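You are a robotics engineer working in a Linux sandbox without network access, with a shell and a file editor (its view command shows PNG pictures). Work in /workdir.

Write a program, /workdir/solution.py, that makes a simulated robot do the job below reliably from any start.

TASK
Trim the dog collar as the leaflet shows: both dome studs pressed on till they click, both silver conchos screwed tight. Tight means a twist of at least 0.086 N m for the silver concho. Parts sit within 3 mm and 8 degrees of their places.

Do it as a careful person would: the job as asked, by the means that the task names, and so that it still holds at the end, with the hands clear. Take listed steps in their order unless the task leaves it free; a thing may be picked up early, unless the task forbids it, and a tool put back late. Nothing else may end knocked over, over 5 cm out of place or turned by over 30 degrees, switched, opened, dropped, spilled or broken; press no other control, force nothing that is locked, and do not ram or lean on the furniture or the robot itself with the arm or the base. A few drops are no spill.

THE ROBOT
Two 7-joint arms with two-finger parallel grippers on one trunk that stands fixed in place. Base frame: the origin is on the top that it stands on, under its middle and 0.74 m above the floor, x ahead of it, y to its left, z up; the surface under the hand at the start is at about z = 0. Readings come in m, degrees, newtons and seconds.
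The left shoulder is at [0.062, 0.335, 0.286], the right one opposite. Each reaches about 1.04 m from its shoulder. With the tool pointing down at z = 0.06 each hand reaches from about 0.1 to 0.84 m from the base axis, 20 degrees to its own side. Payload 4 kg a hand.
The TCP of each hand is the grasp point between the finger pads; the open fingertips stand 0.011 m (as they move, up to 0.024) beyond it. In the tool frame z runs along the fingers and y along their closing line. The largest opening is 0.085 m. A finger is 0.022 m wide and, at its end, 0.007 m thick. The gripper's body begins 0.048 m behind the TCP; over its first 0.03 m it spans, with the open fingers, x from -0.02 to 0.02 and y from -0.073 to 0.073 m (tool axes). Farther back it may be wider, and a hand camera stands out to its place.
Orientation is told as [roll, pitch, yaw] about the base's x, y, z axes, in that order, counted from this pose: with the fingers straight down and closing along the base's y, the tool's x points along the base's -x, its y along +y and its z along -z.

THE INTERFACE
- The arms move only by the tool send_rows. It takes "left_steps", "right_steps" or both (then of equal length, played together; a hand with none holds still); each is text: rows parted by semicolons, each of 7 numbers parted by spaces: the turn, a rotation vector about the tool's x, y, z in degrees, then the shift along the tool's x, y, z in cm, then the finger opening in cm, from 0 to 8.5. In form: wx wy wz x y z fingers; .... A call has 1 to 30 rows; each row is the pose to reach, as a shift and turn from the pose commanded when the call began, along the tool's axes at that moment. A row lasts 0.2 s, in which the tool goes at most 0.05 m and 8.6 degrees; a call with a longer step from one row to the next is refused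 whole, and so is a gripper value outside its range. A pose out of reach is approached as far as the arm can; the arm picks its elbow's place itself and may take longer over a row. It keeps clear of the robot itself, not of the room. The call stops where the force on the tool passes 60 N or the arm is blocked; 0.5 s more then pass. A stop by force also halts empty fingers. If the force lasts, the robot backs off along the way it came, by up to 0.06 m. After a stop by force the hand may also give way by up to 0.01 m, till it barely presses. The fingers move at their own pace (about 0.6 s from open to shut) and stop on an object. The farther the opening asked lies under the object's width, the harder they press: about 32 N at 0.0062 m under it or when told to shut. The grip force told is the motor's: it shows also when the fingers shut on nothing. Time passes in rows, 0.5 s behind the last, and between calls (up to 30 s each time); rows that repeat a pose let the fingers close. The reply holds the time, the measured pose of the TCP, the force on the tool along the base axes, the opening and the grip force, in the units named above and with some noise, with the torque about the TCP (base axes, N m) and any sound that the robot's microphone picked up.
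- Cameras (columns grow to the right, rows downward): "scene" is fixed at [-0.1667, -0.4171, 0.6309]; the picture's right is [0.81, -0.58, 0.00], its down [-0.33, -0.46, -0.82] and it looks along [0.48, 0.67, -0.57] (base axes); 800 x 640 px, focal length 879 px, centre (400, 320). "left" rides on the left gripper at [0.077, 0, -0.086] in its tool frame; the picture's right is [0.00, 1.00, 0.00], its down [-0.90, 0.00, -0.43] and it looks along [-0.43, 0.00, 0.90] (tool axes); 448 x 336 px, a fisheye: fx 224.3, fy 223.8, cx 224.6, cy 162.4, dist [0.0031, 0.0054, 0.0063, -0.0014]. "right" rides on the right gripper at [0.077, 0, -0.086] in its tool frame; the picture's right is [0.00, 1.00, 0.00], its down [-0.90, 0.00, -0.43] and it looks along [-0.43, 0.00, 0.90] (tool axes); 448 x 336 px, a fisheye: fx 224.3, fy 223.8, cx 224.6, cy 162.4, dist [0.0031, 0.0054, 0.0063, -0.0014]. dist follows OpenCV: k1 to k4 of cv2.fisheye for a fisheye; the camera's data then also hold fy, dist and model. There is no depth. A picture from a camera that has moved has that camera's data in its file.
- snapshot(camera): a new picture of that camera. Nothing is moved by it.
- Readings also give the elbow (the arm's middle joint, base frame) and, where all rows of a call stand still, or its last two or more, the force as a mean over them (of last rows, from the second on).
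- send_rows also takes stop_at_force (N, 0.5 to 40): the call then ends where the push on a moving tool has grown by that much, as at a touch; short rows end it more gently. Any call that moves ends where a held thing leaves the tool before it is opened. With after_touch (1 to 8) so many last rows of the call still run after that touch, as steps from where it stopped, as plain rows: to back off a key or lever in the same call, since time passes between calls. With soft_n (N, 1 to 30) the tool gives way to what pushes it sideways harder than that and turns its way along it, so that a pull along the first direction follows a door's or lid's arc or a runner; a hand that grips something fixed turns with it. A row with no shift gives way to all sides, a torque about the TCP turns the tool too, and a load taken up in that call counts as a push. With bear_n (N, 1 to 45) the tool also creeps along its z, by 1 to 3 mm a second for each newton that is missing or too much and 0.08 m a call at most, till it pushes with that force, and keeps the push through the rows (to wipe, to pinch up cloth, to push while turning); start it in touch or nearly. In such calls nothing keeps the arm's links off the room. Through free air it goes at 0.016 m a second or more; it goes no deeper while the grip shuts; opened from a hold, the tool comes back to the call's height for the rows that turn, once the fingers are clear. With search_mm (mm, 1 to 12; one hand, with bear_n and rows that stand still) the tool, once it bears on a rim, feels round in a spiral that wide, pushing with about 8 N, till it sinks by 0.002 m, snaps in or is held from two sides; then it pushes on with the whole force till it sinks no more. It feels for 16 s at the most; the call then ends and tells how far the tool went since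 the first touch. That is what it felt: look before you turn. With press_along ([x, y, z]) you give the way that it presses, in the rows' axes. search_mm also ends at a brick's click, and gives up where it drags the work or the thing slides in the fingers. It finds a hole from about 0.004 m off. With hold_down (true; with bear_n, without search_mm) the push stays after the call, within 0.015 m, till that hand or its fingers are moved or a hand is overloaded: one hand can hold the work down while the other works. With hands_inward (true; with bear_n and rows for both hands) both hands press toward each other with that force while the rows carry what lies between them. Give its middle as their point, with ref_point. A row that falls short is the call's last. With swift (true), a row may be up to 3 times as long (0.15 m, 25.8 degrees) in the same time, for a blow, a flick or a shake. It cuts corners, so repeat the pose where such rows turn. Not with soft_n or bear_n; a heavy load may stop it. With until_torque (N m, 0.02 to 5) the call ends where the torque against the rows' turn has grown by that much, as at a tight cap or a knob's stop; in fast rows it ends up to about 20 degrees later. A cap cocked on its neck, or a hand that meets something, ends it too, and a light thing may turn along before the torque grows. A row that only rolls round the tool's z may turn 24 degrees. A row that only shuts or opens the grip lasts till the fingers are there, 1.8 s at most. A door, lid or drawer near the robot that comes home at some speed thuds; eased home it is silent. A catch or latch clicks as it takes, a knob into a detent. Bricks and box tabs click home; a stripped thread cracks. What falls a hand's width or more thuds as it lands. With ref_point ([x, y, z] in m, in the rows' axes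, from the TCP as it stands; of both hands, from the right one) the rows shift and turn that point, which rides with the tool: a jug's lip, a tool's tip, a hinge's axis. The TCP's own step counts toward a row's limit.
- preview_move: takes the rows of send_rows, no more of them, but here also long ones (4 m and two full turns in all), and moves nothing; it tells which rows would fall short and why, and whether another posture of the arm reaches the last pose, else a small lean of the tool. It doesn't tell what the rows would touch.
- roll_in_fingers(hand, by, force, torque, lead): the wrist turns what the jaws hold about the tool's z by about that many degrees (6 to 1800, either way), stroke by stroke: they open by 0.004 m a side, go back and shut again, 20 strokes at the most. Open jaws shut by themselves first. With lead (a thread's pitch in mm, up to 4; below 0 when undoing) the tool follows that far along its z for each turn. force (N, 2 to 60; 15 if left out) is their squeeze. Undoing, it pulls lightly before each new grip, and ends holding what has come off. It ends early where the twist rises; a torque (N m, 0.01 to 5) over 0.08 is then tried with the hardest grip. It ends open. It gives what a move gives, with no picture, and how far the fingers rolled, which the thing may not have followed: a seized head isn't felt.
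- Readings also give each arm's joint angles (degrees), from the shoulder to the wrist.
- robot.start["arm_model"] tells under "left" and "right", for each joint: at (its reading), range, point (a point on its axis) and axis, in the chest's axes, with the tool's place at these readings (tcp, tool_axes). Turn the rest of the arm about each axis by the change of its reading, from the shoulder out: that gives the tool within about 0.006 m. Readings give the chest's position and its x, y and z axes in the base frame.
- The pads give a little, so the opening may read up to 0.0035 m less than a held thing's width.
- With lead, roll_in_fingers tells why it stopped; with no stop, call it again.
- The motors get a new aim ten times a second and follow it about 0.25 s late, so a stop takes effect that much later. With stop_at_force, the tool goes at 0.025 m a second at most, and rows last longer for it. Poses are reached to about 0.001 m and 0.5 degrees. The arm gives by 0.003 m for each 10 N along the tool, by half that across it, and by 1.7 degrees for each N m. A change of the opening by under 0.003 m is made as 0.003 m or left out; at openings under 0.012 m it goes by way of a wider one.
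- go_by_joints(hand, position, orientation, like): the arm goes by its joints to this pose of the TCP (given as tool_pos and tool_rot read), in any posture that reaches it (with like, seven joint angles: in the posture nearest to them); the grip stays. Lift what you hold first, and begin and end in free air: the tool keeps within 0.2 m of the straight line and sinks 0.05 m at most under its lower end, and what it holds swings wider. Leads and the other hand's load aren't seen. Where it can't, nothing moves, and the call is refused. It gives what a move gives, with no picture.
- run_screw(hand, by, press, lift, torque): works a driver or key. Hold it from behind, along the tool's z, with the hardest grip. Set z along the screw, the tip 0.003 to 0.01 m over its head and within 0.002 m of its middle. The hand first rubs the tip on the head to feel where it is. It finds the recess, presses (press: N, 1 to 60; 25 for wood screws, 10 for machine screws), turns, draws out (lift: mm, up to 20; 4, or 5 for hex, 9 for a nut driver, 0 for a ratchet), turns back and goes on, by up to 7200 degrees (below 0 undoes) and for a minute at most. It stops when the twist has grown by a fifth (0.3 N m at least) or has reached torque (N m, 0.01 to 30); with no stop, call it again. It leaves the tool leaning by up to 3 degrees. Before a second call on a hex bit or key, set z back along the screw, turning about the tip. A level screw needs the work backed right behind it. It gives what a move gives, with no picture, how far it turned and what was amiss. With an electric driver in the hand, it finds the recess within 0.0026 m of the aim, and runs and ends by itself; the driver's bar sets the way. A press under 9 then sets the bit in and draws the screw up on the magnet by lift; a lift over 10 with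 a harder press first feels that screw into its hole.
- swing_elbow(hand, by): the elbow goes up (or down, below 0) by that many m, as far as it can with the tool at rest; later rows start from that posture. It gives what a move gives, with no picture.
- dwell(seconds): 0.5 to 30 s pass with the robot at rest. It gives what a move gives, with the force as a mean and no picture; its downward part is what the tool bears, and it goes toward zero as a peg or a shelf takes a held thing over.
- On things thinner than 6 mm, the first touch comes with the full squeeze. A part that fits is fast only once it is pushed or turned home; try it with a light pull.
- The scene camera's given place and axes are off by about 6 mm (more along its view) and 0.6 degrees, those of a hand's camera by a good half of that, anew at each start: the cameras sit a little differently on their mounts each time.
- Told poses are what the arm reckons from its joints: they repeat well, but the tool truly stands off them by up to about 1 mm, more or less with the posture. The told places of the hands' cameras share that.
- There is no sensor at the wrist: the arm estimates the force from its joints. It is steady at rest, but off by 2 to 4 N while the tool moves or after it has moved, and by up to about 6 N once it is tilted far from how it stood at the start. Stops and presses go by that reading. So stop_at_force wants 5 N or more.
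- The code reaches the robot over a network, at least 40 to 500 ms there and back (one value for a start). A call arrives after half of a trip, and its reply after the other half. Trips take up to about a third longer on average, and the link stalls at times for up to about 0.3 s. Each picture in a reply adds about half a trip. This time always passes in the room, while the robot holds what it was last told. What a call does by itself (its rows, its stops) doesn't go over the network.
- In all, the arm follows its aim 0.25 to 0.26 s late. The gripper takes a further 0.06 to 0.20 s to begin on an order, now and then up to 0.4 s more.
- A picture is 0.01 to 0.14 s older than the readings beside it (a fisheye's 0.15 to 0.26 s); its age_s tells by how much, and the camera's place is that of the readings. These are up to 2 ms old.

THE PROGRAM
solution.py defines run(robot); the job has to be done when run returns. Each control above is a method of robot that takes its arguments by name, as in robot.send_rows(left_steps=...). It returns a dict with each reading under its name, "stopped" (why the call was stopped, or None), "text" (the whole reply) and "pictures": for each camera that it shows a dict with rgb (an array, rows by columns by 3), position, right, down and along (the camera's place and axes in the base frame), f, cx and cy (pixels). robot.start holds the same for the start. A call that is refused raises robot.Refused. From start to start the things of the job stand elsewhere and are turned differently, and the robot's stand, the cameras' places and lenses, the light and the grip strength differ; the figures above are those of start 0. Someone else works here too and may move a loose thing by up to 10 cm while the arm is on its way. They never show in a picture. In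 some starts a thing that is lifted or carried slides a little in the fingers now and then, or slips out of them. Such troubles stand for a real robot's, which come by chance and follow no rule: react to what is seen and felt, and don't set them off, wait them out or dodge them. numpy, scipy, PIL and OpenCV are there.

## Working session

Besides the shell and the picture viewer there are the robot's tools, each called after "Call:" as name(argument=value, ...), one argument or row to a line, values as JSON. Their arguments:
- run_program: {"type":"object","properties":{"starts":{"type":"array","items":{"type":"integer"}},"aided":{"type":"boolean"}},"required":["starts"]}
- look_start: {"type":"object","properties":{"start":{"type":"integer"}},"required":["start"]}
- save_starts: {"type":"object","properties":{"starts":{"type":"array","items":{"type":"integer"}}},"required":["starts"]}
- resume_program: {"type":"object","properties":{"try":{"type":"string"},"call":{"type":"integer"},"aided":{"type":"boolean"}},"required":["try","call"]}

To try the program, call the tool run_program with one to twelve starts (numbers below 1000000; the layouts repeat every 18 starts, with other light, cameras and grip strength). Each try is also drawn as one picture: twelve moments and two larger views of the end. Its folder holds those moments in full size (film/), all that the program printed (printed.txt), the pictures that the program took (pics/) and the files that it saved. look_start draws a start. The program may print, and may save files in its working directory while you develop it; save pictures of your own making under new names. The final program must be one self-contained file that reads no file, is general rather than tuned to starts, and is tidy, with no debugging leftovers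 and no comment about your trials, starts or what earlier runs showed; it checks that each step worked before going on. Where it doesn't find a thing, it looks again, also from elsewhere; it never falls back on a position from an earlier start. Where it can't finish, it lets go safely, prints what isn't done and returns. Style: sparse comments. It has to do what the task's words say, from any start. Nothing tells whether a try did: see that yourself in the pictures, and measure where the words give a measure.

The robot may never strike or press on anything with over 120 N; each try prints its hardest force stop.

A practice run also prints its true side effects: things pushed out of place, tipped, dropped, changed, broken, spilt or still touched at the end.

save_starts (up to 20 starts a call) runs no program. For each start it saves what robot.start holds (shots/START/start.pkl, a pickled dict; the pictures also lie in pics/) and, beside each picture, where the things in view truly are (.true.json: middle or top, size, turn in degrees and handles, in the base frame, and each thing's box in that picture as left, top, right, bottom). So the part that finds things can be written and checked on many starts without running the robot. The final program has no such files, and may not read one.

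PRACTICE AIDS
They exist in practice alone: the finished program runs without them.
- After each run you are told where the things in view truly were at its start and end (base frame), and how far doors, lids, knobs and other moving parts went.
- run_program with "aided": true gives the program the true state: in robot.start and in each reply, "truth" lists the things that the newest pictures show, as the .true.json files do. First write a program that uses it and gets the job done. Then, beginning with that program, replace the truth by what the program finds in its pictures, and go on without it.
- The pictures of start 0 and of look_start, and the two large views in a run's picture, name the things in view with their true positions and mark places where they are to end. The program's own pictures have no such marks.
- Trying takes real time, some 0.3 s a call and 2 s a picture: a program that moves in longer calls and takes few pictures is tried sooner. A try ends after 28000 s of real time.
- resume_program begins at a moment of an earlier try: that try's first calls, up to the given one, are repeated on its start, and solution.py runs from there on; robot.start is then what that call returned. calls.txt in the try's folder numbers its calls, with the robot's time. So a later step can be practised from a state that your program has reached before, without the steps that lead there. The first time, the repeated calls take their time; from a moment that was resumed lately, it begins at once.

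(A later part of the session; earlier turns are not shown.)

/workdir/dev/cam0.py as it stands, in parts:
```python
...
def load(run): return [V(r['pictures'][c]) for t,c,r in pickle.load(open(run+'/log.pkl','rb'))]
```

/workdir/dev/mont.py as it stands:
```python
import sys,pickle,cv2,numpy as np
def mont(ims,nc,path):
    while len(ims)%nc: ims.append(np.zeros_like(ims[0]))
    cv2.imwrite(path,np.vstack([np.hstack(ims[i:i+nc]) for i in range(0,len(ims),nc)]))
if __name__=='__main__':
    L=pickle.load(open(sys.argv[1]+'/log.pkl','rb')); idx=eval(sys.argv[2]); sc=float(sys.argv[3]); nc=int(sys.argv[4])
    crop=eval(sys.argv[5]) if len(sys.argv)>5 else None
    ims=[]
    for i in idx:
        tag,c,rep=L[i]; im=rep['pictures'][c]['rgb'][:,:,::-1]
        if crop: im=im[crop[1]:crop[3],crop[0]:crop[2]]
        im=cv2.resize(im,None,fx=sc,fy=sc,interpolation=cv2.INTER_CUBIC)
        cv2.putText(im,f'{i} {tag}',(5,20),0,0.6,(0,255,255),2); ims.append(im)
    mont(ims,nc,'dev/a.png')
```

```bash
cd /workdir; cat dev/t2.py; cat solution.py | tail -60; ls runs/004_start13; cat shots/13/pics/000_right.true.json | head -c 2500
```

```text
import sys; sys.path.insert(0,'dev')
from cam0 import *; from mont import mont
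np.set_printoptions(precision=3,suppress=True,linewidth=160)
vs=load('runs/004_start13')[:18]+load('runs/003_start13')[2:8]
mask=np.median([cv2.cvtColor(v.rgb,cv2.COLOR_RGB2GRAY) for v in vs],0)<55
mask=cv2.dilate(mask.astype(np.uint8),np.ones((9,9)))>0
for v in vs: v.g=np.log(v.rgb.astype(np.float32).mean(2)+10)
def fr(c,yaw): 
    u=np.array([np.cos(np.radians(yaw)),np.sin(np.radians(yaw)),0]); return np.array([*c,0]),u,np.array([-u[1],u[0],0])
o,u,n=fr([.293,.111],82); Z=np.array([0,0,1.])
P=[o+u*s+Z*.004 for s in (.126,.143,.160,.177,.194)]+[o+u*s+Z*.0095 for s in(-.161,-.142)]
o,u,n=fr([.412,.088],-88)
P+=[o+u*s+Z*.0194 for s in(-.027,.027,-.013,0,.013)]+[np.array([.416,-.045,.021]),np.array([.406,.283,.021])]
P=np.array(P); e=np.zeros(6); px=3e-4
for it in range(5):
    obs=[]
    for j,p in enumerate(P):
        c=[]
        for i,v in enumerate(vs):
            uv=v.proj(p); r=(p-v.p); d=np.linalg.norm(r)
            if 12<uv[0]<436 and 12<uv[1]<324 and not mask[int(uv[1]),int(uv[0])] and -r[2]/d>0.6: c.append((d,i))
        c.sort()
        if len(c)<3: continue
        N=31; M=20 if it<2 else 6
        T=vs[c[0][1]].patch(p,[px,0,0],[0,px,0],N,N,vs[c[0][1]].g)
        if j not in (9,10,11):
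            g=np.exp(-(np.hypot(*np.mgrid[-15:16,-15:16])/(.002/px if j not in(5,6) else .004/px))**4).astype(np.float32); T=g if j in(5,6) else -g
        for d,i in c:
            S=vs[i].patch(p,[px,0,0],[0,px,0],N+2*M,N+2*M,vs[i].g)
            r=cv2.matchTemplate(S,T,cv2.TM_CCOEFF_NORMED); _,mx,_,(a,b)=cv2.minMaxLoc(r)
            if mx<0.6 or not(0<a<2*M and 0<b<2*M): continue
            da=.5*(r[b,a-1]-r[b,a+1])/(r[b,a-1]+r[b,a+1]-2*mx); db=.5*(r[b-1,a]-r[b+1,a])/(r[b-1,a]+r[b+1,a]-2*mx)
            obs.append((i,j,*vs[i].proj(p+px*np.array([a+da-M,b+db-M,0]))))
    obs=np.array(obs); I=obs[:,0].astype(int); J=obs[:,1].astype(int)
    def res(x):
        Q=x[6:].reshape(-1,3); out=np.zeros((len(obs),2))
        for i,v in enumerate(vs):
            v.set(x[:6]); out[I==i]=v.proj(Q[J[I==i]])-obs[I==i,2:]
        return np.r_[out.ravel(),(Q-P).ravel()*1]
    s=least_squares(res,np.r_[e,P.ravel()],loss='soft_l1',f_scale=.3,x_scale=1e-3); r=res(s.x)[:2*len(obs)].reshape(-1,2)
    e=s.x[:6]; P=s.x[6:].reshape(-1,3)
    print(it,len(obs),'e',e[:3]*1e3,np.degrees(e[3:]),'med',np.median(np.linalg.norm(r,axis=1)))
print(P*1e3)
for i in range(len(vs)): print(i,(I==i).sum(),r[I==i].mean(0) if (I==i).any() else '',end=' | ')
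print(); print(np.linalg.norm(np.diff(P[:5],axis=0),axis=1)*1e3,np.linalg.norm(P[7]-P[8])*1e3,np.linalg.norm(P[5]-P[6])*1e3)
np.savez('dev/cal13.npz',e=e,P=P)
    def __init__(s,robot):
        s.r=robot; s.last=robot.start; s.log=[]; s.grip={h:min(8.5,s.last[h+'_gripper_width']*100) for h in('left','right')}
        s.cmd={h:s.pose(h) for h in('left','right')}
    def pose(s,h): return np.array(s.last[h+'_tool_pos']),rot(s.last[h+'_tool_rot'])
    def note(s,rep,h,tag=''):
        s.last=rep
        print(tag,'t',rep['time_s'],rep[h+'_tool_pos'],rep[h+'_tool_rot'],'F',rep[h+'_force'],'T',rep[h+'_torque'],'w',rep[h+'_gripper_width'],rep[h+'_grip_force'],rep['stopped'] or '')
        for l in rep['text'].split('\n'):
            if not l.startswith(('left_','right_','chest','time_s','right joints','left joints')): print('    |',l)
        return rep
    def move(s,h,p=None,R=None,g=None,step=0.04,turn=8,hold=0,tag='move',**kw):
        p0,Ra=s.cmd[h]
        p=p0 if p is None else np.array(p,float); R=Ra if R is None else R
        if g is not None: s.grip[h]=g
        d=Ra.T@(p-p0); w=Ro.from_matrix(Ra.T@R).as_rotvec(degrees=True)
        n=int(max(1,np.ceil(np.linalg.norm(d)/step),np.ceil(np.linalg.norm(w)/turn)))
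        if n+hold>30:
            k=(30-hold)/n*0.99
            s.move(h,p0+k*(p-p0),Ra@Ro.from_rotvec(k*w,degrees=True).as_matrix(),None,step,turn,0,tag,**kw)
            return s.move(h,p,R,None,step,turn,hold,tag,**kw)
        fr=[(i+1)/n for i in range(n)]+[1]*hold
        rows='; '.join(' '.join(f'{v:.4f}' for v in [*(w*f),*(d*f*100),s.grip[h]]) for f in fr)
        rep=s.r.send_rows(**{h+'_steps':rows},**kw)
        s.note(rep,h,tag)
        s.cmd[h]=(p,R) if rep['stopped'] is None and 'bear_n' not in kw else s.pose(h)
        return rep
    def snap(s,c,tag=''):
        rep=s.r.snapshot(camera=c); s.last=rep
        s.log.append((tag,c,{k:v for k,v in rep.items()}))
        return rep['pictures'][c]
    def save(s): pickle.dump(s.log,open('log.pkl','wb'))
    def fine(s,h,p,R,n=3,tol=1.5e-4):
        p=np.array(p,float)
        for i in range(n):
            q,Q=s.pose(h); e=p-q
            if np.linalg.norm(e)<tol: break
            c,C=s.cmd[h]; s.move(h,c+e,R@Q.T@C,hold=1,tag='fine %s'%np.round(e*1e3,1))
    def go(s,h,p,R,g=None,**kw):
        s.move(h,p,R,g,hold=1,**kw); s.fine(h,p,R)
    def tru(s,name):
        print('   TRUTH',[(t['name'],t['centre'],t['yaw'],t['tilt'],t['foot_top_z'],{k:v for k,v in t.items() if k not in('name','centre','size','yaw','tilt','foot_top_z','box')}) for t in s.last.get('truth',[]) if any(n in t['name'] for n in name)])
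def tip(w): return 0.011+0.05715*(np.sqrt(1-(w/0.1143-0.094)**2)-0.759)
def sync(b,h,up=0.03):
    b.move(h,b.cmd[h][0]+[0,0,up],hold=1,step=.01); b.cmd[h]=b.pose(h)
def raw(b,h,rows,tag,**kw):
    r=b.r.send_rows(**{h+'_steps':'; '.join(' '.join(f'{v:.4f}' for v in x) for x in rows)},**kw); b.note(r,h,tag); b.cmd[h]=b.pose(h); return r
def run(robot):
    b=B(robot); h='right'; Z=np.array([0,0,1.]); b.grip[h]=0
    def rel():
        T=b.last['truth']; c=[t for t in T if 'dog' in t['name']][0]; k=min([t for t in T if 'concho' in t['name']],key=lambda t:t['centre'][0])
        return c['centre'],c['yaw'],k['centre'],k['tilt']
    def show(tag,r): print(tag,r['time_s'],r[h+'_tool_pos'],'Fz',r[h+'_force'][2],rel(),r['stopped'] or '',[l for l in r['text'].split('\n') if not l.startswith(('left','right','chest','time_s'))] or '')
    b.note=lambda r,h_,tag='':(setattr(b,'last',r),show(tag,r))
    p=np.array([.2827,.0399,.0395]); R=rot([0,0,0])
    for dx in (3,2,1.5,1.0,0.5):
        q=p+[dx*1e-3,0,0]
        b.move(h,q+Z*.002,R,hold=1,tag='over'); b.move(h,q-Z*.004,R,hold=2,step=.001,tag=f'touch {dx}')
        b.move(h,q+Z*.004,R,hold=1,tag='up')
        if rel()[0][2]>0.0065: break
    b.save()
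calls.txt
film
film.png
log.pkl
pics
printed.txt
solution.py
{"time_s": 0.0, "things": [{"name": "dog collar", "centre": [0.293, 0.111, 0.006], "size": [0.425, 0.046, 0.014], "yaw": 82.0, "tilt": 0, "foot_top_z": [-0.001, 0.013], "box": [186, -22, 425, 65]}, {"name": "brass plate", "centre": [0.412, 0.088, 0.018], "size": [0.072, 0.022, 0.002], "yaw": -88.0, "tilt": 0, "foot_top_z": [0.017, 0.02], "box": [292, 79, 339, 99]}, {"name": "leather rosette", "centre": [0.406, 0.283, 0.019], "size": [0.036, 0.036, 0.004], "yaw": -88.0, "tilt": 0, "foot_top_z": [0.017, 0.021], "box": [399, 86, 417, 110]}, {"name": "leather rosette", "centre": [0.416, -0.045, 0.019], "size": [0.036, 0.036, 0.004], "yaw": -88.0, "tilt": 0, "foot_top_z": [0.017, 0.021], "box": [215, 75, 241, 100]}, {"name": "silver concho", "centre": [0.408, 0.218, 0.022], "size": [0.023, 0.023, 0.011], "yaw": 92.0, "tilt": 0, "foot_top_z": [0.017, 0.028], "box": [376, 86, 391, 105]}, {"name": "dome stud", "centre": [0.41, 0.165, 0.022], "size": [0.013, 0.013, 0.01], "yaw": 92.0, "tilt": 0, "foot_top_z": [0.017, 0.027], "box": [354, 87, 364, 98]}, {"name": "silver concho", "centre": [0.418, -0.107, 0.022], "size": [0.023, 0.023, 0.011], "yaw": 92.0, "tilt": 0, "foot_top_z": [0.017, 0.028], "box": [174, 80, 193, 100]}, {"name": "dome stud", "centre": [0.415, 0.011, 0.022], "size": [0.013, 0.013, 0.01], "yaw": 92.0, "tilt": 0, "foot_top_z": [0.017, 0.027], "box": [261, 82, 272, 93]}, {"name": "collar leaflet", "centre": [0.584, 0.081, 0.133], "size": [0.42, 0.193, 0.265], "yaw": -91.0, "tilt": 0, "foot_top_z": [0.0, 0.265], "box": [142, 132, 471, 348]}, {"name": "peg board", "centre": [0.412, 0.09, 0.01], "size": [0.445, 0.06, 0.02], "yaw": -88.0, "tilt": 0, "foot_top_z": [0.0, 0.02], "box": [166, 61, 421, 122]}, {"name":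 "maul head", "centre": [0.42, -0.295, 0.031], "size": [0.054, 0.054, 0.062], "yaw": -90.0, "tilt": 0, "foot_top_z": [0.0, 0.062], "box": [47, 81, 96, 125]}, {"name": "leather ring", "centre": [0.33, -0.24, 0.006], "size": [0.036, 0.036, 0.011], "yaw": -90.0, "tilt": 0, "foot_top_z": [0.0, 0.011], "box": [89, 27, 116, 55]}, {"name": "leather ring", "centre": [0.26, -0.24, 0.006], "size": [0.031, 0.031, 0.011], "yaw": -90.0, "tilt": 0, "foot_top_z": [0.0, 0.011], "box": [88, -13, 115, 13]}, {"name": "leather ring", "centre": [0.33, -0.31, 0.006], "size": [0.036, 0.036, 0.011], "yaw": -90.0, "tilt": 0, "foot_top_z": [0.0, 0.011], "box": [56, 35, 82, 63]}, {"name": "leather ring", "centre": [0.26, -0.31, 0.006], "size": [0.034, 0.034, 0.011], "yaw"
```

View /workdir/start0/pics/000_scene.png

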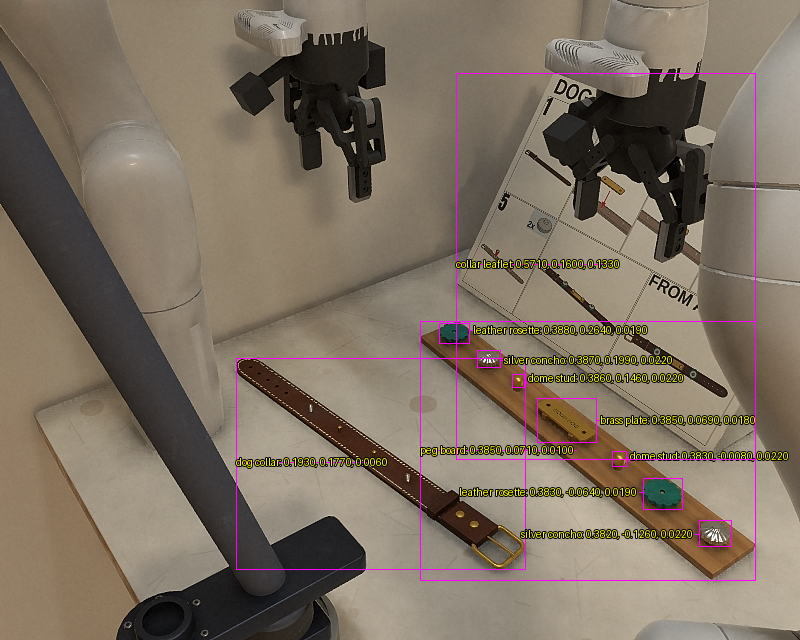

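View /workdir/dev/m_right0.png

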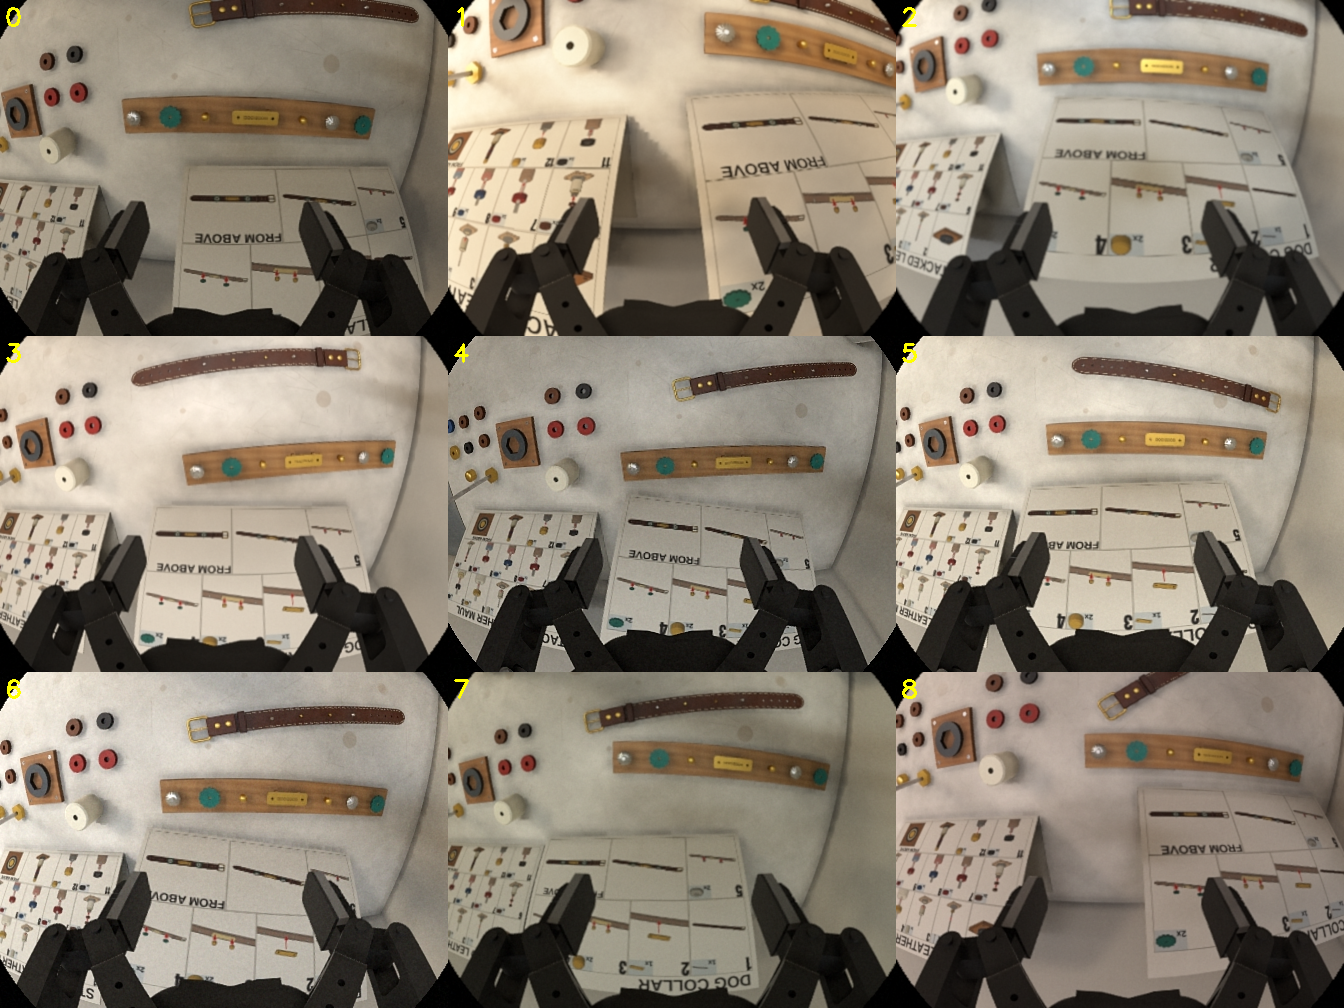

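```bash
cd /workdir; python3 dev/mont.py runs/004_start13 "range(0,27,2)" 1 4; python3 dev/kin.py | tail -18
```

```text
0 c-0.2:0.39/0.35 c-0.075:0.27/0.46 c0:0.20/0.52 c0.075:0.14/0.59 c0.2:0.11/0.71 co:0.56/0.38 ro:0.51/0.42 st:0.47/0.46 pl:0.42/0.51 st:0.37/0.58 co:0.35/0.62 ro:0.33/0.68
1 c-0.2:0.23/0.48 c-0.075:0.14/0.61 c0:0.12/0.68 c0.075:0.15/0.75 c0.2:0.24/0.88 co:0.31/0.47 ro:0.26/0.52 st:0.23/0.58 pl:0.20/0.65 st:0.20/0.72 co:0.22/0.78 ro:0.25/0.84
2 c-0.2:0.36/0.36 c-0.075:0.25/0.47 c0:0.19/0.55 c0.075:0.14/0.62 c0.2:0.14/0.74 co:0.51/0.32 ro:0.46/0.37 st:0.41/0.41 pl:0.35/0.48 st:0.30/0.54 co:0.27/0.59 ro:0.25/0.65
3 c-0.2:0.51/0.27 c-0.075:0.39/0.36 c0:0.32/0.43 c0.075:0.25/0.49 c0.2:0.16/0.61 co:0.52/0.47 ro:0.47/0.51 st:0.43/0.54 pl:0.39/0.60 st:0.35/0.66 co:0.33/0.70 ro:0.33/0.76
4 c-0.2:0.44/0.34 c-0.075:0.32/0.43 c0:0.25/0.49 c0.075:0.19/0.56 c0.2:0.11/0.67 co:0.60/0.40 ro:0.54/0.43 st:0.50/0.46 pl:0.45/0.51 st:0.40/0.57 co:0.37/0.61 ro:0.34/0.66
5 c-0.2:0.44/0.31 c-0.075:0.33/0.43 c0:0.28/0.50 c0.075:0.24/0.57 c0.2:0.22/0.69 co:0.54/0.38 ro:0.49/0.42 st:0.45/0.46 pl:0.40/0.52 st:0.35/0.58 co:0.33/0.63 ro:0.32/0.69
6 c-0.2:0.47/0.34 c-0.075:0.36/0.43 c0:0.29/0.49 c0.075:0.23/0.55 c0.2:0.16/0.66 co:0.57/0.40 ro:0.52/0.44 st:0.48/0.48 pl:0.43/0.53 st:0.39/0.59 co:0.37/0.64 ro:0.35/0.69
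7 c-0.2:0.47/0.31 c-0.075:0.35/0.41 c0:0.29/0.47 c0.075:0.22/0.54 c0.2:0.15/0.65 co:0.45/0.41 ro:0.41/0.46 st:0.37/0.51 pl:0.33/0.58 st:0.30/0.65 co:0.29/0.69 ro:0.30/0.76
8 c-0.2:0.51/0.35 c-0.075:0.39/0.39 c0:0.31/0.42 c0.075:0.24/0.47 c0.2:0.11/0.56 co:0.57/0.40 ro:0.52/0.44 st:0.48/0.48 pl:0.43/0.53 st:0.39/0.59 co:0.37/0.64 ro:0.35/0.69
9 c-0.2:0.48/0.19 c-0.075:0.38/0.31 c0:0.32/0.39 c0.075:0.27/0.46 c0.2:0.23/0.59 co:0.55/0.38 ro:0.50/0.42 st:0.46/0.46 pl:0.40/0.52 st:0.36/0.58 co:0.34/0.63 ro:0.33/0.68
10 c-0.2:0.50/0.32 c-0.075:0.38/0.40 c0:0.30/0.45 c0.075:0.23/0.51 c0.2:0.13/0.62 co:0.46/0.45 ro:0.42/0.50 st:0.38/0.54 pl:0.35/0.61 st:0.32/0.68 co:0.32/0.72 ro:0.32/0.78
11 c-0.2:0.49/0.28 c-0.075:0.40/0.39 c0:0.35/0.46 c0.075:0.31/0.53 c0.2:0.27/0.65 co:0.59/0.40 ro:0.54/0.43 st:0.50/0.46 pl:0.44/0.52 st:0.40/0.58 co:0.38/0.62 ro:0.36/0.68
12 c-0.2:0.46/0.29 c-0.075:0.34/0.38 c0:0.27/0.45 c0.075:0.20/0.51 c0.2:0.10/0.63 co:0.49/0.36 ro:0.44/0.41 st:0.40/0.45 pl:0.35/0.52 st:0.31/0.59 co:0.29/0.63 ro:0.28/0.69
13 c-0.2:0.46/0.32 c-0.075:0.37/0.43 c0:0.32/0.50 c0.075:0.28/0.57 c0.2:0.26/0.69 co:0.56/0.42 ro:0.52/0.46 st:0.48/0.49 pl:0.43/0.55 st:0.39/0.61 co:0.37/0.65 ro:0.35/0.70
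14 c-0.2:0.56/0.30 c-0.075:0.45/0.37 c0:0.38/0.42 c0.075:0.32/0.48 c0.2:0.23/0.59 co:0.57/0.42 ro:0.52/0.46 st:0.48/0.49 pl:0.42/0.55 st:0.38/0.60 co:0.36/0.65 ro:0.34/0.70
15 c-0.2:0.39/0.39 c-0.075:0.29/0.50 c0:0.24/0.57 c0.075:0.21/0.64 c0.2:0.21/0.76 co:0.51/0.37 ro:0.47/0.42 st:0.43/0.46 pl:0.39/0.53 st:0.36/0.60 co:0.34/0.65 ro:0.34/0.71
16 c-0.2:0.22/0.56 c-0.075:0.16/0.67 c0:0.16/0.74 c0.075:0.19/0.81 c0.2:0.29/0.93 co:0.40/0.50 ro:0.36/0.55 st:0.33/0.60 pl:0.30/0.66 st:0.29/0.73 co:0.29/0.78 ro:0.31/0.84
17 c-0.2:0.44/0.27 c-0.075:0.34/0.40 c0:0.30/0.47 c0.075:0.26/0.54 c0.2:0.24/0.67 co:0.59/0.36 ro:0.54/0.39 st:0.49/0.43 pl:0.44/0.48 st:0.39/0.55 co:0.37/0.59 ro:0.35/0.65
```

View /workdir/dev/a.png

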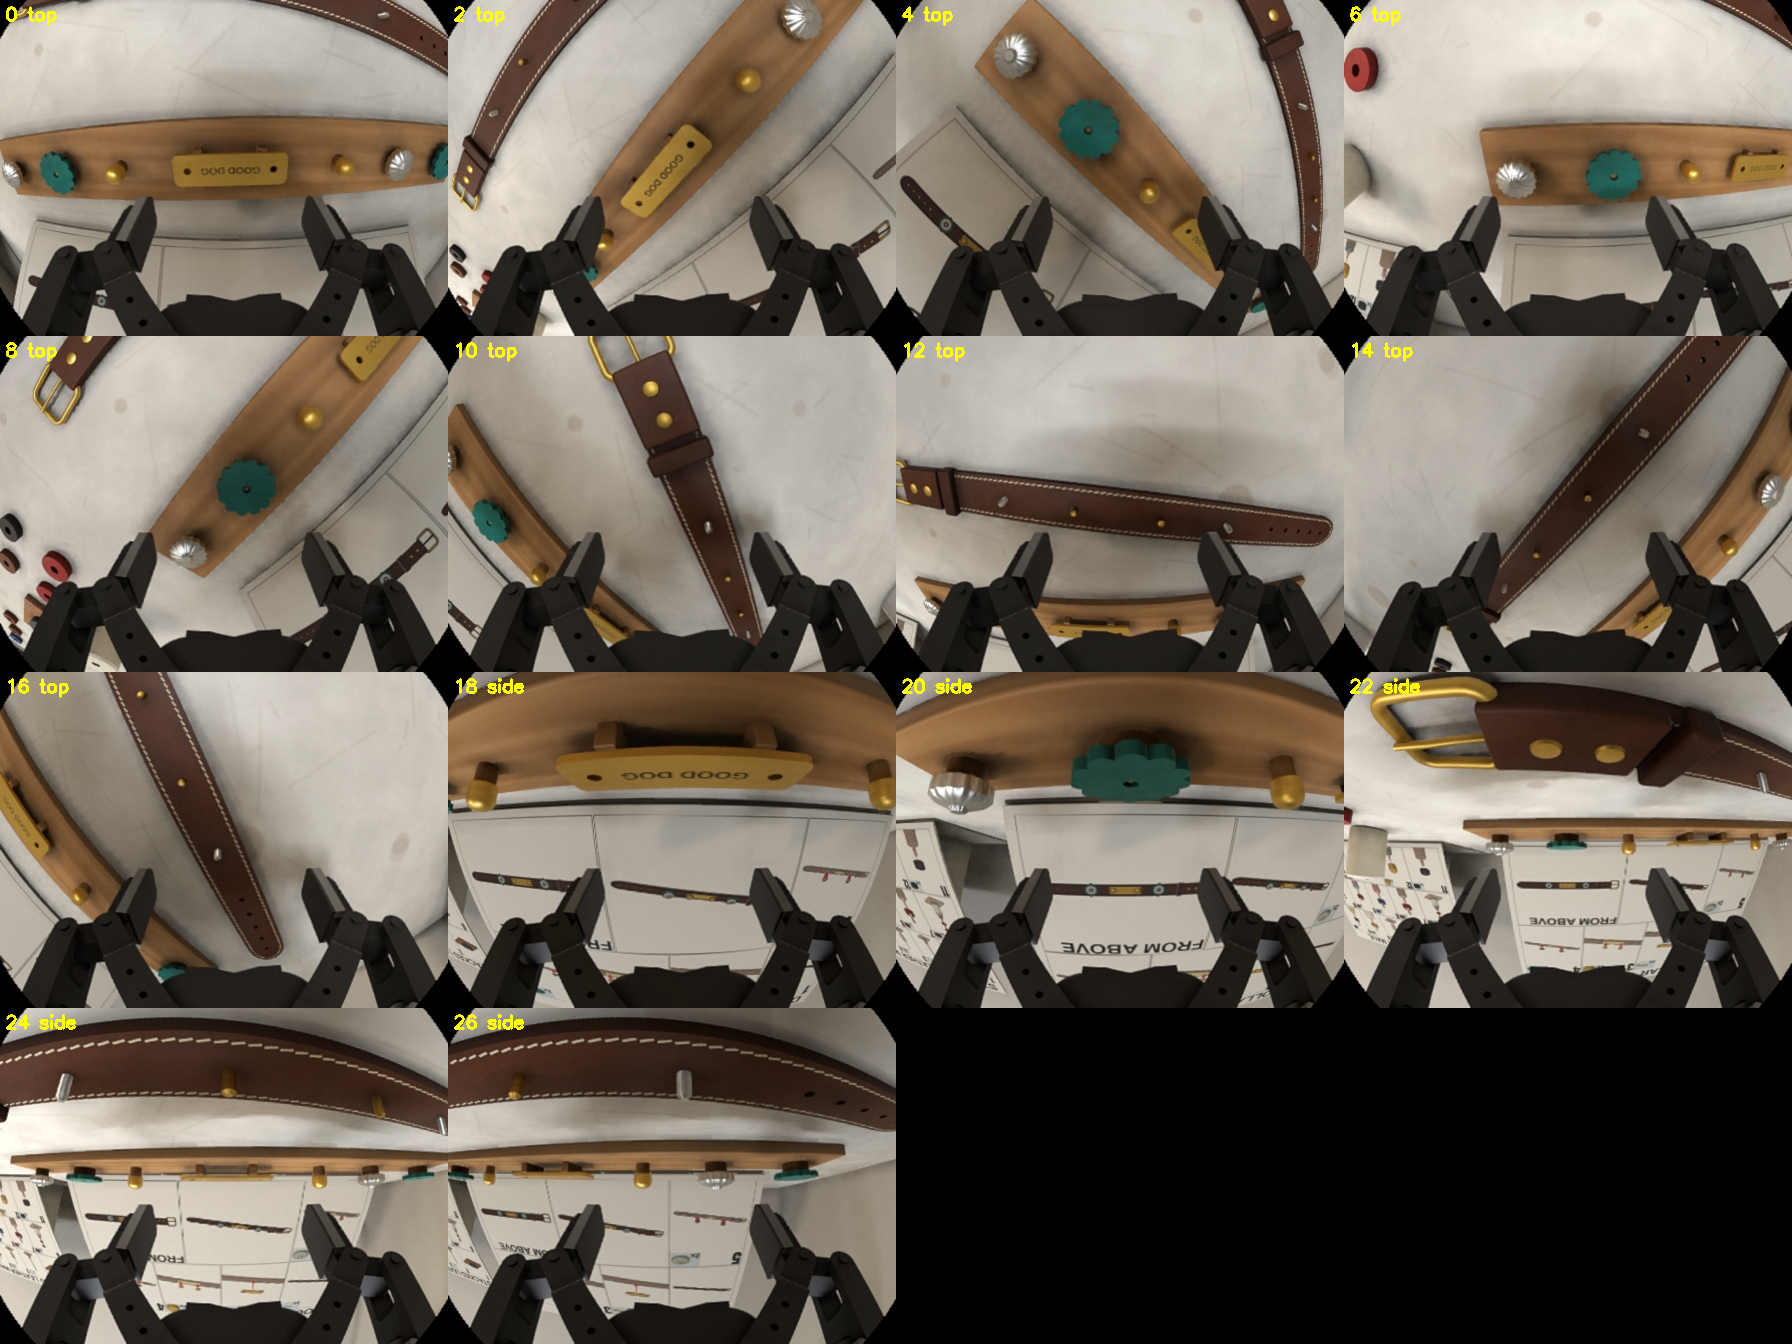

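```bash
cd /workdir; python3 - <<'E'
import pickle
for r in ('005','006','007','008'):
    L=pickle.load(open(f'runs/{r}_start13/log.pkl','rb'))
    print(r,[(i,t,c,rep['right_tool_pos'],rep['right_tool_rot'][2]) for i,(t,c,rep) in enumerate(L)])
E
python3 - <<'E'
import sys,pickle,cv2,numpy as np
sys.path.insert(0,'/workdir/dev')
from mont import mont
ims=[]
for r in ('005','006','007'):
    L=pickle.load(open(f'/workdir/runs/{r}_start13/log.pkl','rb'))
    for i,(t,c,rep) in enumerate(L):
        if c!='right': continue
        im=rep['pictures'][c]['rgb'][:,:,::-1].copy()
        cv2.putText(im,f'{r} {i} {t}',(5,20),0,0.6,(0,255,255),2); ims.append(im)
print(len(ims))
mont(ims[:24],4,'/workdir/dev/a.png')
E
```

```text
23Traceback (most recent call last):
  File "<stdin>", line 4, in <module>
KeyError: 'right_tool_pos'
```

View /workdir/dev/a.png

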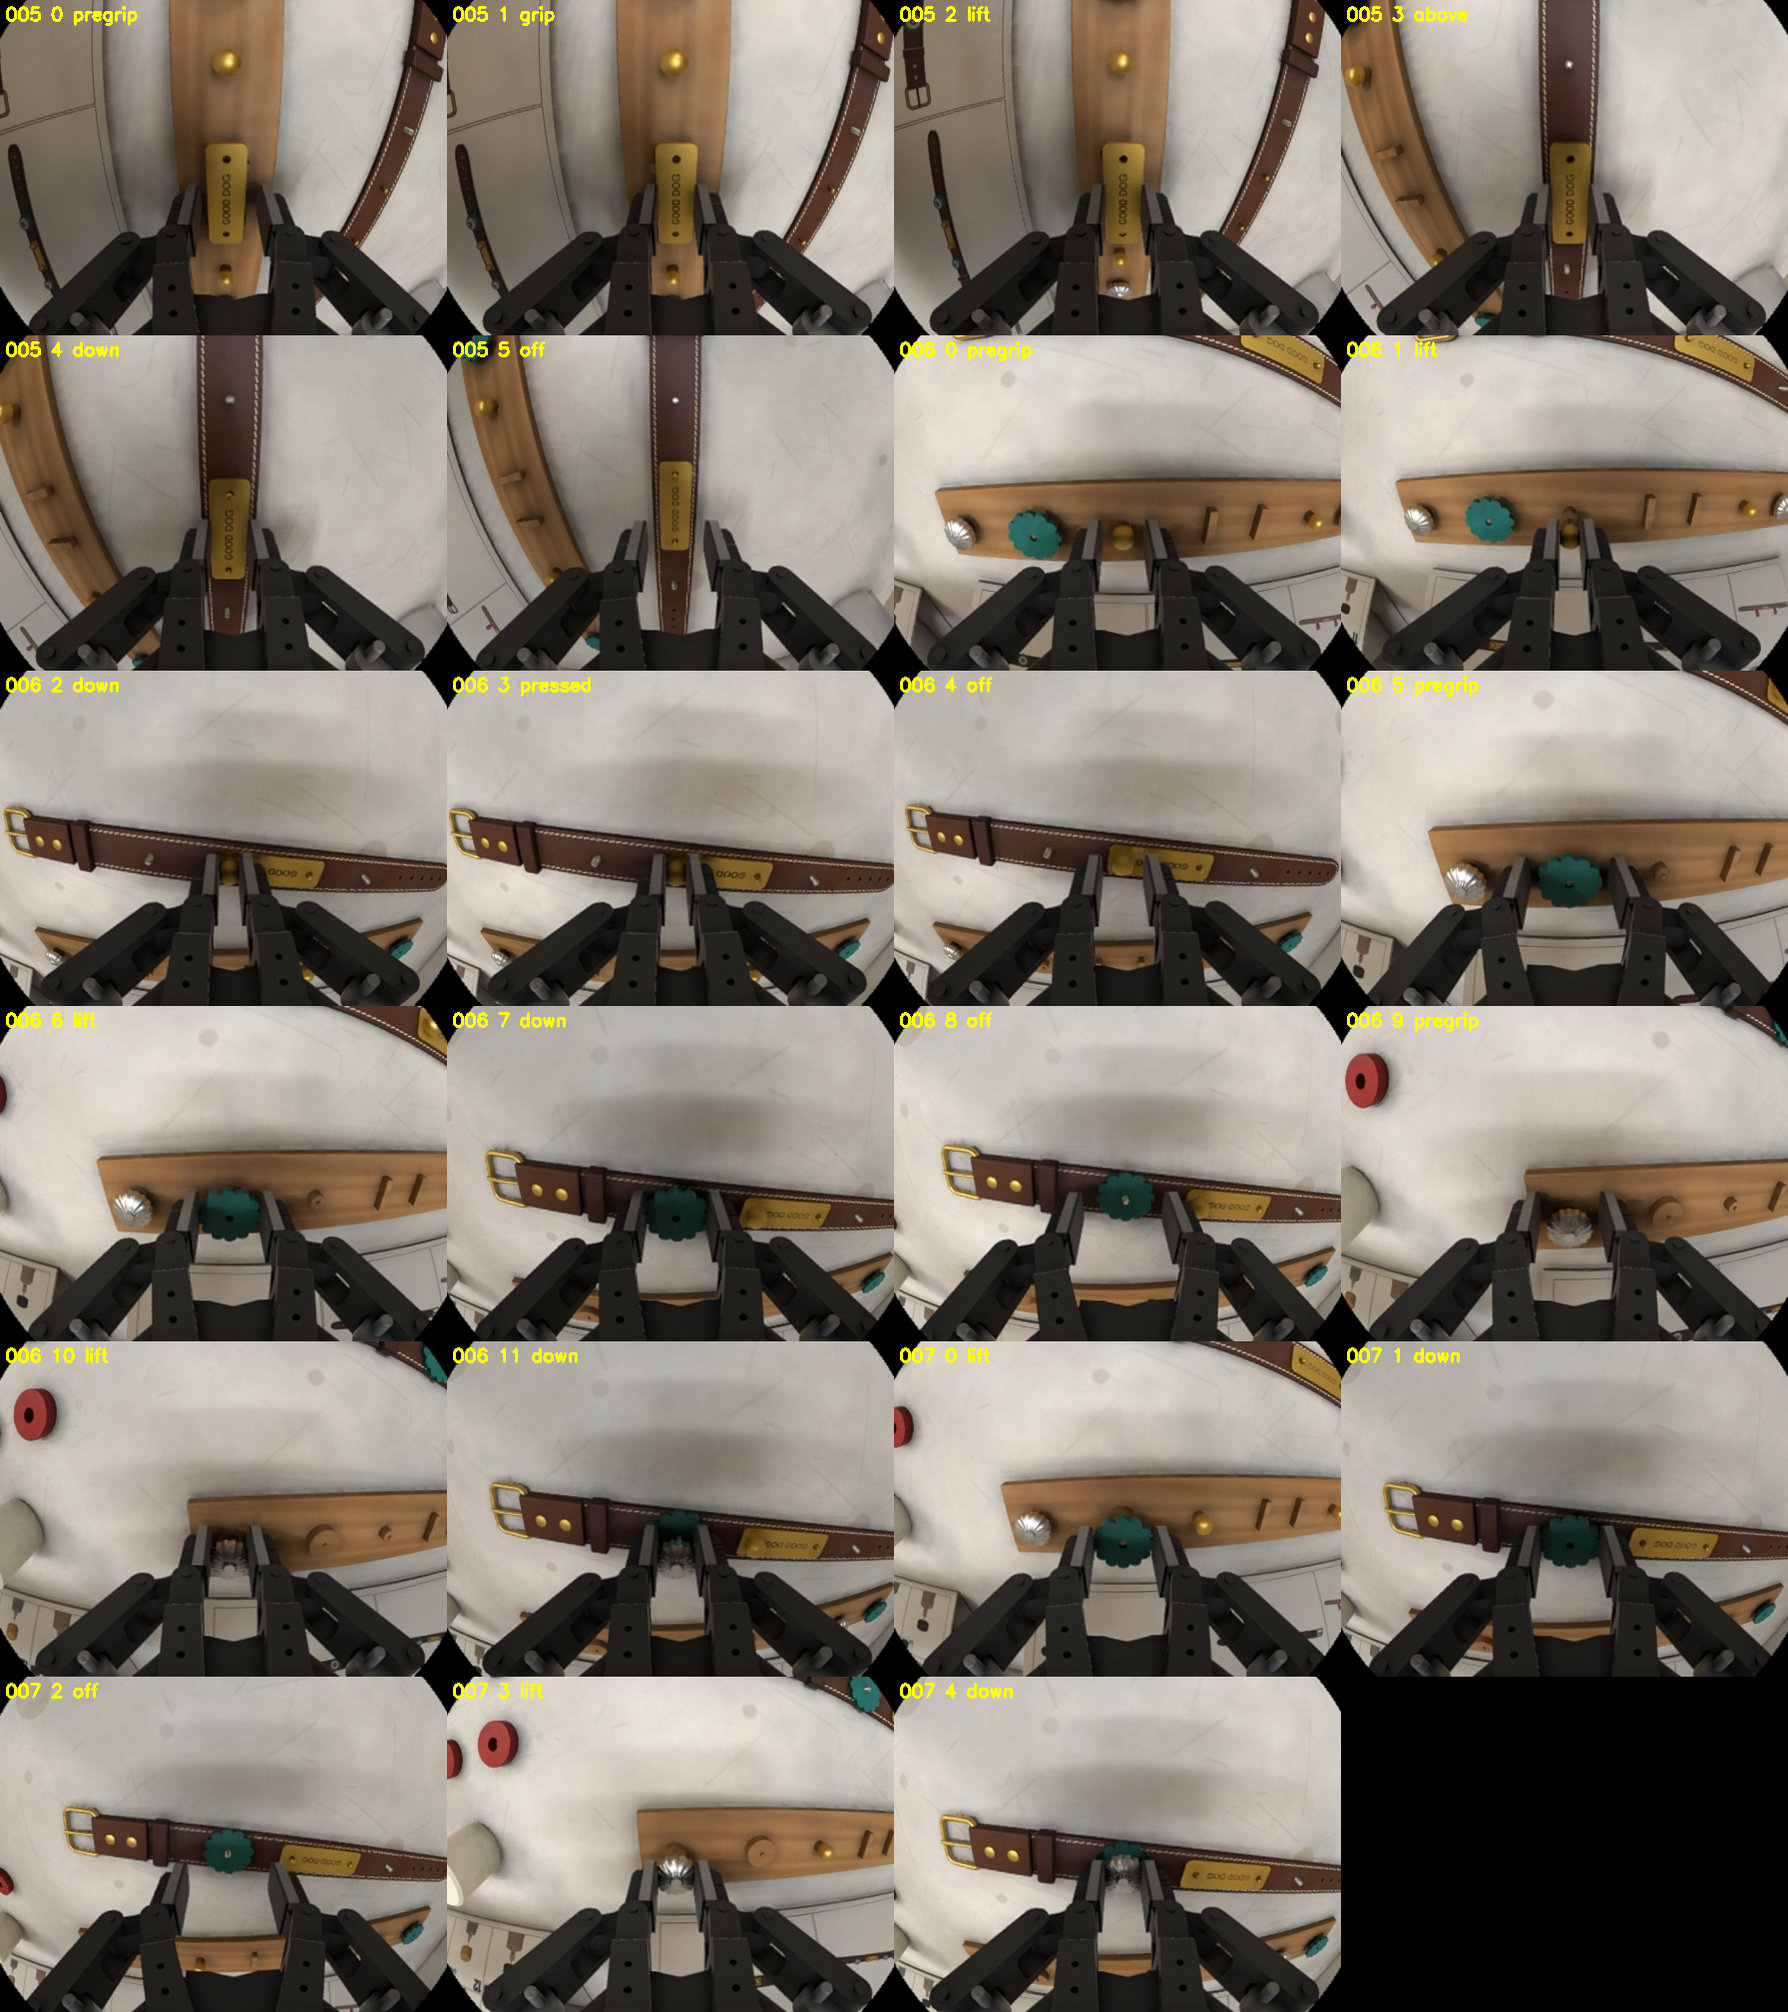

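```bash
cd /workdir; python3 - <<'E'
import pickle,json,numpy as np
for s in range(18):
    st=pickle.load(open(f'shots/{s}/start.pkl','rb'))
    t={}
    for c in('scene','left','right'):
        for x in json.load(open(f'shots/{s}/pics/000_{c}.true.json'))['things']: t[x['name']]=x
    f=lambda n:(t[n]['centre'][:2],t[n]['yaw'])
    print(s,st['left_tool_pos'],round(st['left_tool_rot'][2]),round(st['left_joint angles'][6]),st['right_tool_pos'],round(st['right_tool_rot'][2]),round(st['right_joint angles'][6]),f('dog collar'),f('peg board'),f('collar leaflet'))
print(st['text'][:1500])
print(st['arm_model']['right'])
E
cat runs/008_start13/printed.txt | tail -30 | cut -c1-220
```

```text
0 [0.2453, 0.2852, 0.2607] 0 166 [0.3753, 0.0211, 0.2736] 0 132 ([0.193, 0.177], 99.0) ([0.385, 0.071], -91.0) ([0.571, 0.16], -90.0)
1 [0.4065, 0.4777, 0.3173] 0 -145 [0.375, 0.026, 0.2375] 0 131 ([0.18, 0.339], 90.0) ([0.257, 0.293], -90.0) ([0.421, 0.263], -84.0)
2 [0.3111, 0.3387, 0.2775] 0 -145 [0.3763, 0.0087, 0.3243] 0 134 ([0.192, 0.2], 92.0) ([0.305, 0.08], -90.0) ([0.462, 0.093], -92.0)
3 [0.2264, 0.3002, 0.2683] 0 -154 [0.3758, 0.0128, 0.3139] 0 133 ([0.229, 0.06], -83.0) ([0.406, 0.162], -84.0) ([0.602, 0.078], -91.0)
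4 [0.4131, 0.3527, 0.3058] 0 -123 [0.3687, -0.0717, 0.337] 0 137 ([0.221, 0.136], 104.0) ([0.405, 0.05], -87.0) ([0.602, 0.026], -98.0)
5 [0.2322, 0.2955, 0.2504] 0 -150 [0.3761, 0.0059, 0.3275] 0 134 ([0.255, 0.13], -96.0) ([0.371, 0.088], -90.0) ([0.558, 0.023], -88.0)
6 [0.4042, 0.3635, 0.25] 0 -123 [0.3747, -0.0303, 0.2974] 0 135 ([0.258, 0.116], 100.0) ([0.405, 0.08], -90.0) ([0.589, 0.017], -98.0)
7 [0.2971, 0.3505, 0.3087] 0 -116 [0.3714, 0.0609, 0.3396] 0 129 ([0.238, 0.106], 98.0) ([0.347, 0.172], -93.0) ([0.594, -0.012], -89.0)
8 [0.4183, 0.3471, 0.2408] 0 -126 [0.453, -0.0793, 0.3139] 0 140 ([0.22, 0.062], 124.0) ([0.405, 0.08], -90.0) ([0.562, 0.159], -89.0)
9 [0.3551, 0.2926, 0.3438] 0 -132 [0.3758, -0.015, 0.2467] 0 135 ([0.191, 0.037], -112.0) ([0.376, 0.08], -92.0) ([0.571, 0.018], -90.0)
10 [0.2045, 0.3159, 0.3148] 0 -131 [0.3764, 0.0083, 0.3251] 0 133 ([0.237, 0.083], -73.0) ([0.376, 0.194], -91.0) ([0.559, 0.205], -92.0)
11 [0.4651, 0.2822, 0.2639] 0 165 [0.4461, -0.1101, 0.3133] 0 140 ([0.289, 0.07], 79.0) ([0.408, 0.056], -90.0) ([0.585, 0.145], -82.0)
12 [0.241, 0.2888, 0.2547] 0 -137 [0.3754, 0.0236, 0.307] 0 134 ([0.19, 0.097], -79.0) ([0.332, 0.113], -93.0) ([0.501, -0.006], -94.0)
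13 [0.4107, 0.3561, 0.3354] 0 -173 [0.4575, -0.0456, 0.2536] 0 136 ([0.293, 0.111], 82.0) ([0.412, 0.09], -88.0) ([0.584, 0.081], -91.0)
14 [0.506, 0.3706, 0.32] 0 -155 [0.4554, -0.0614, 0.2426] 0 137 ([0.291, 0.026], -82.0) ([0.409, 0.091], -87.0) ([0.582, 0.145], -95.0)
15 [0.3278, 0.323, 0.2474] 0 -147 [0.3751, 0.0319, 0.3197] 0 132 ([0.264, 0.201], 92.0) ([0.371, 0.102], -97.0) ([0.587, 0.189], -95.0)
16 [0.3623, 0.5107, 0.3423] 0 -146 [0.3705, 0.0678, 0.3248] 0 128 ([0.205, 0.396], -82.0) ([0.351, 0.268], -87.0) ([0.521, 0.204], -88.0)
17 [0.4324, 0.3287, 0.2581] 0 -168 [0.4579, -0.043, 0.2503] 0 137 ([0.247, 0.101], -106.0) ([0.383, 0.034], -92.0) ([0.578, 0.029], -86.0)
time_s: 0.0
left_tool_pos: [0.4324, 0.3287, 0.2581]
left_tool_rot: [-0.1, 0.0, 0.0]
left_force: [0.0, 0.0, 0.0]
left_torque: [0.0, 0.0, 0.0]
left_gripper_width: 0.0852
left_grip_force: 0.0
left_joint angles: [34.9, 13.6, 43.4, 103.8, -10.2, 66.5, -168.2]
left_elbow: [0.1489, 0.277, 0.6939]
right_tool_pos: [0.4579, -0.043, 0.2503]
right_tool_rot: [-0.1, 0.0, -0.1]
right_force: [0.0, 0.0, 0.0]
right_torque: [0.0, 0.0, 0.0]
right_gripper_width: 0.0852
right_grip_force: 0.0
right_joint angles: [25.5, 28.5, -16.3, 80.8, 8.1, 71.9, 137.4]
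right_elbow: [0.2421, -0.2489, 0.657]
chest position: [-0.0001, -0.0, 0.2858]
chest axes: [[1.0, 0.0, 0.0], [0.0, 1.0, 0.0], [0.0, 0.0, 1.0]]
{'at': [25.52, 28.46, -16.28, 80.81, 8.12, 71.95, 137.45], 'range': [[-175.0, 175.0], [-126.0, 126.0], [-175.0, 175.0], [2.0, 145.0], [-175.0, 175.0], [-117.0, 117.0], [-175.0, 175.0]], 'point': [[0.06, -0.33, -0.1283], [0.0623, -0.3349, 0.0], [0.1555, -0.2974, 0.185], [0.242, -0.2494, 0.3708], [0.3841, -0.1108, 0.3068], [0.4582, -0.0427, 0.2738], [0.458, -0.0428, 0.1064]], 'axis': [[0.0, 0.0, 1.0], [-0.4309, 0.9024, 0.0], [-0.4301, -0.2053, -0.8791], [-0.636, 0.76, 0.1336], [-0.7012, -0.6415, 0.3112], [-0.6751, 0.7377, -0.0006], [0.0006, 0.0014, 1.0]], 'slides': [False, False, False, False, False, False, False], 'tcp': [0.4579, -0.043, -0.0357], 'tool_axes': [[-1.0, 0.0016, 0.0006], [0.0016, 1.0, -0.0014], [-0.0006, -0.0014, -1.0]]}
    | fingers rolled: 360.0
    | strokes: 4
   TRUTH [('dog collar', [0.294, 0.112, 0.006], 82.0, 0, [-0.001, 0.013], {}), ('silver concho', [0.408, 0.218, 0.022], 92.0, 0, [0.017, 0.028], {}), ('silver concho', [0.283, 0.04, 0.016], 96.0, 0, [0.011, 0.022], {})]
roll t 217.7 [0.2815, 0.0408, 0.036] [0.6, -0.9, 179.9] F [1.0, -0.1, 2.0] T [0.07, 0.17, -0.07] w 0.0344 0.0 
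    | fingers rolled: 360.0
    | strokes: 4
   TRUTH [('dog collar', [0.294, 0.111, 0.006], 80.0, 0, [-0.001, 0.013], {}), ('silver concho', [0.408, 0.218, 0.022], 92.0, 0, [0.017, 0.028], {}), ('silver concho', [0.281, 0.04, 0.016], 98.0, 0, [0.01, 0.021], {})]
roll t 249.9 [0.2819, 0.0415, 0.0362] [0.7, -0.9, 179.8] F [1.0, 0.4, 0.2] T [0.08, 0.06, 0.03] w 0.0344 0.1 
    | fingers rolled: 360.0
    | strokes: 4
   TRUTH [('dog collar', [0.296, 0.112, 0.006], 78.0, 0, [-0.001, 0.013], {}), ('silver concho', [0.408, 0.218, 0.022], 92.0, 0, [0.017, 0.028], {}), ('silver concho', [0.281, 0.041, 0.015], 101.0, 0, [0.01, 0.02], {})]
roll t 282.0 [0.2817, 0.0414, 0.0361] [1.0, -1.5, 179.5] F [1.8, -1.5, 0.7] T [0.18, 0.29, -0.12] w 0.0344 0.1 
    | fingers rolled: 360.0
    | strokes: 4
   TRUTH [('dog collar', [0.298, 0.111, 0.006], 77.0, 0, [-0.001, 0.013], {}), ('silver concho', [0.408, 0.218, 0.022], 92.0, 0, [0.017, 0.028], {}), ('silver concho', [0.281, 0.041, 0.014], 103.0, 0, [0.009, 0.02], {})]
roll t 310.8 [0.2808, 0.0418, 0.0355] [2.1, -0.2, 133.2] F [0.4, 0.0, 0.7] T [0.06, 0.04, -0.11] w 0.0344 0.0 the twist at the wrist rose to the torque asked for
    | fingers rolled: 266.0
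    | strokes: 4
    | stopped: the twist at the wrist rose to the torque asked for
   TRUTH [('dog collar', [0.304, 0.11, 0.006], 71.0, 0, [-0.001, 0.013], {}), ('silver concho', [0.426, 0.218, 0.022], 89.0, 0, [0.017, 0.028], {}), ('silver concho', [0.28, 0.042, 0.014], -180.0, 0, [0.008, 0.019], {})]
roll t 322.8 [0.2807, 0.0421, 0.0354] [2.0, -0.3, 124.8] F [0.2, -1.1, -0.2] T [0.18, -0.12, -0.08] w 0.0344 0.1 the twist at the wrist rose to the torque asked for
    | fingers rolled: 9.0
    | strokes: 2
    | stopped: the twist at the wrist rose to the torque asked for
   TRUTH [('dog collar', [0.314, 0.106, 0.006], 62.0, 0, [-0.001, 0.013], {}), ('silver concho', [0.453, 0.216, 0.022], 84.0, 0, [0.017, 0.028], {}), ('silver concho', [0.28, 0.042, 0.014], 171.0, 0, [0.008, 0.019], {})]
roll t 334.3 [0.2806, 0.0422, 0.0354] [1.8, 0.1, 117.9] F [1.1, -2.1, -0.3] T [0.29, 0.13, -0.13] w 0.0344 0.0 the twist at the wrist rose to the torque asked for
    | fingers rolled: 2.0
    | strokes: 2
    | stopped: the twist at the wrist rose to the torque asked for
   TRUTH [('dog collar', [0.314, 0.107, 0.006], 61.0, 0, [-0.001, 0.013], {}), ('silver concho', [0.454, 0.216, 0.022], 84.0, 0, [0.017, 0.028], {}), ('silver concho', [0.279, 0.043, 0.014], 165.0, 0, [0.008, 0.019], {})
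```

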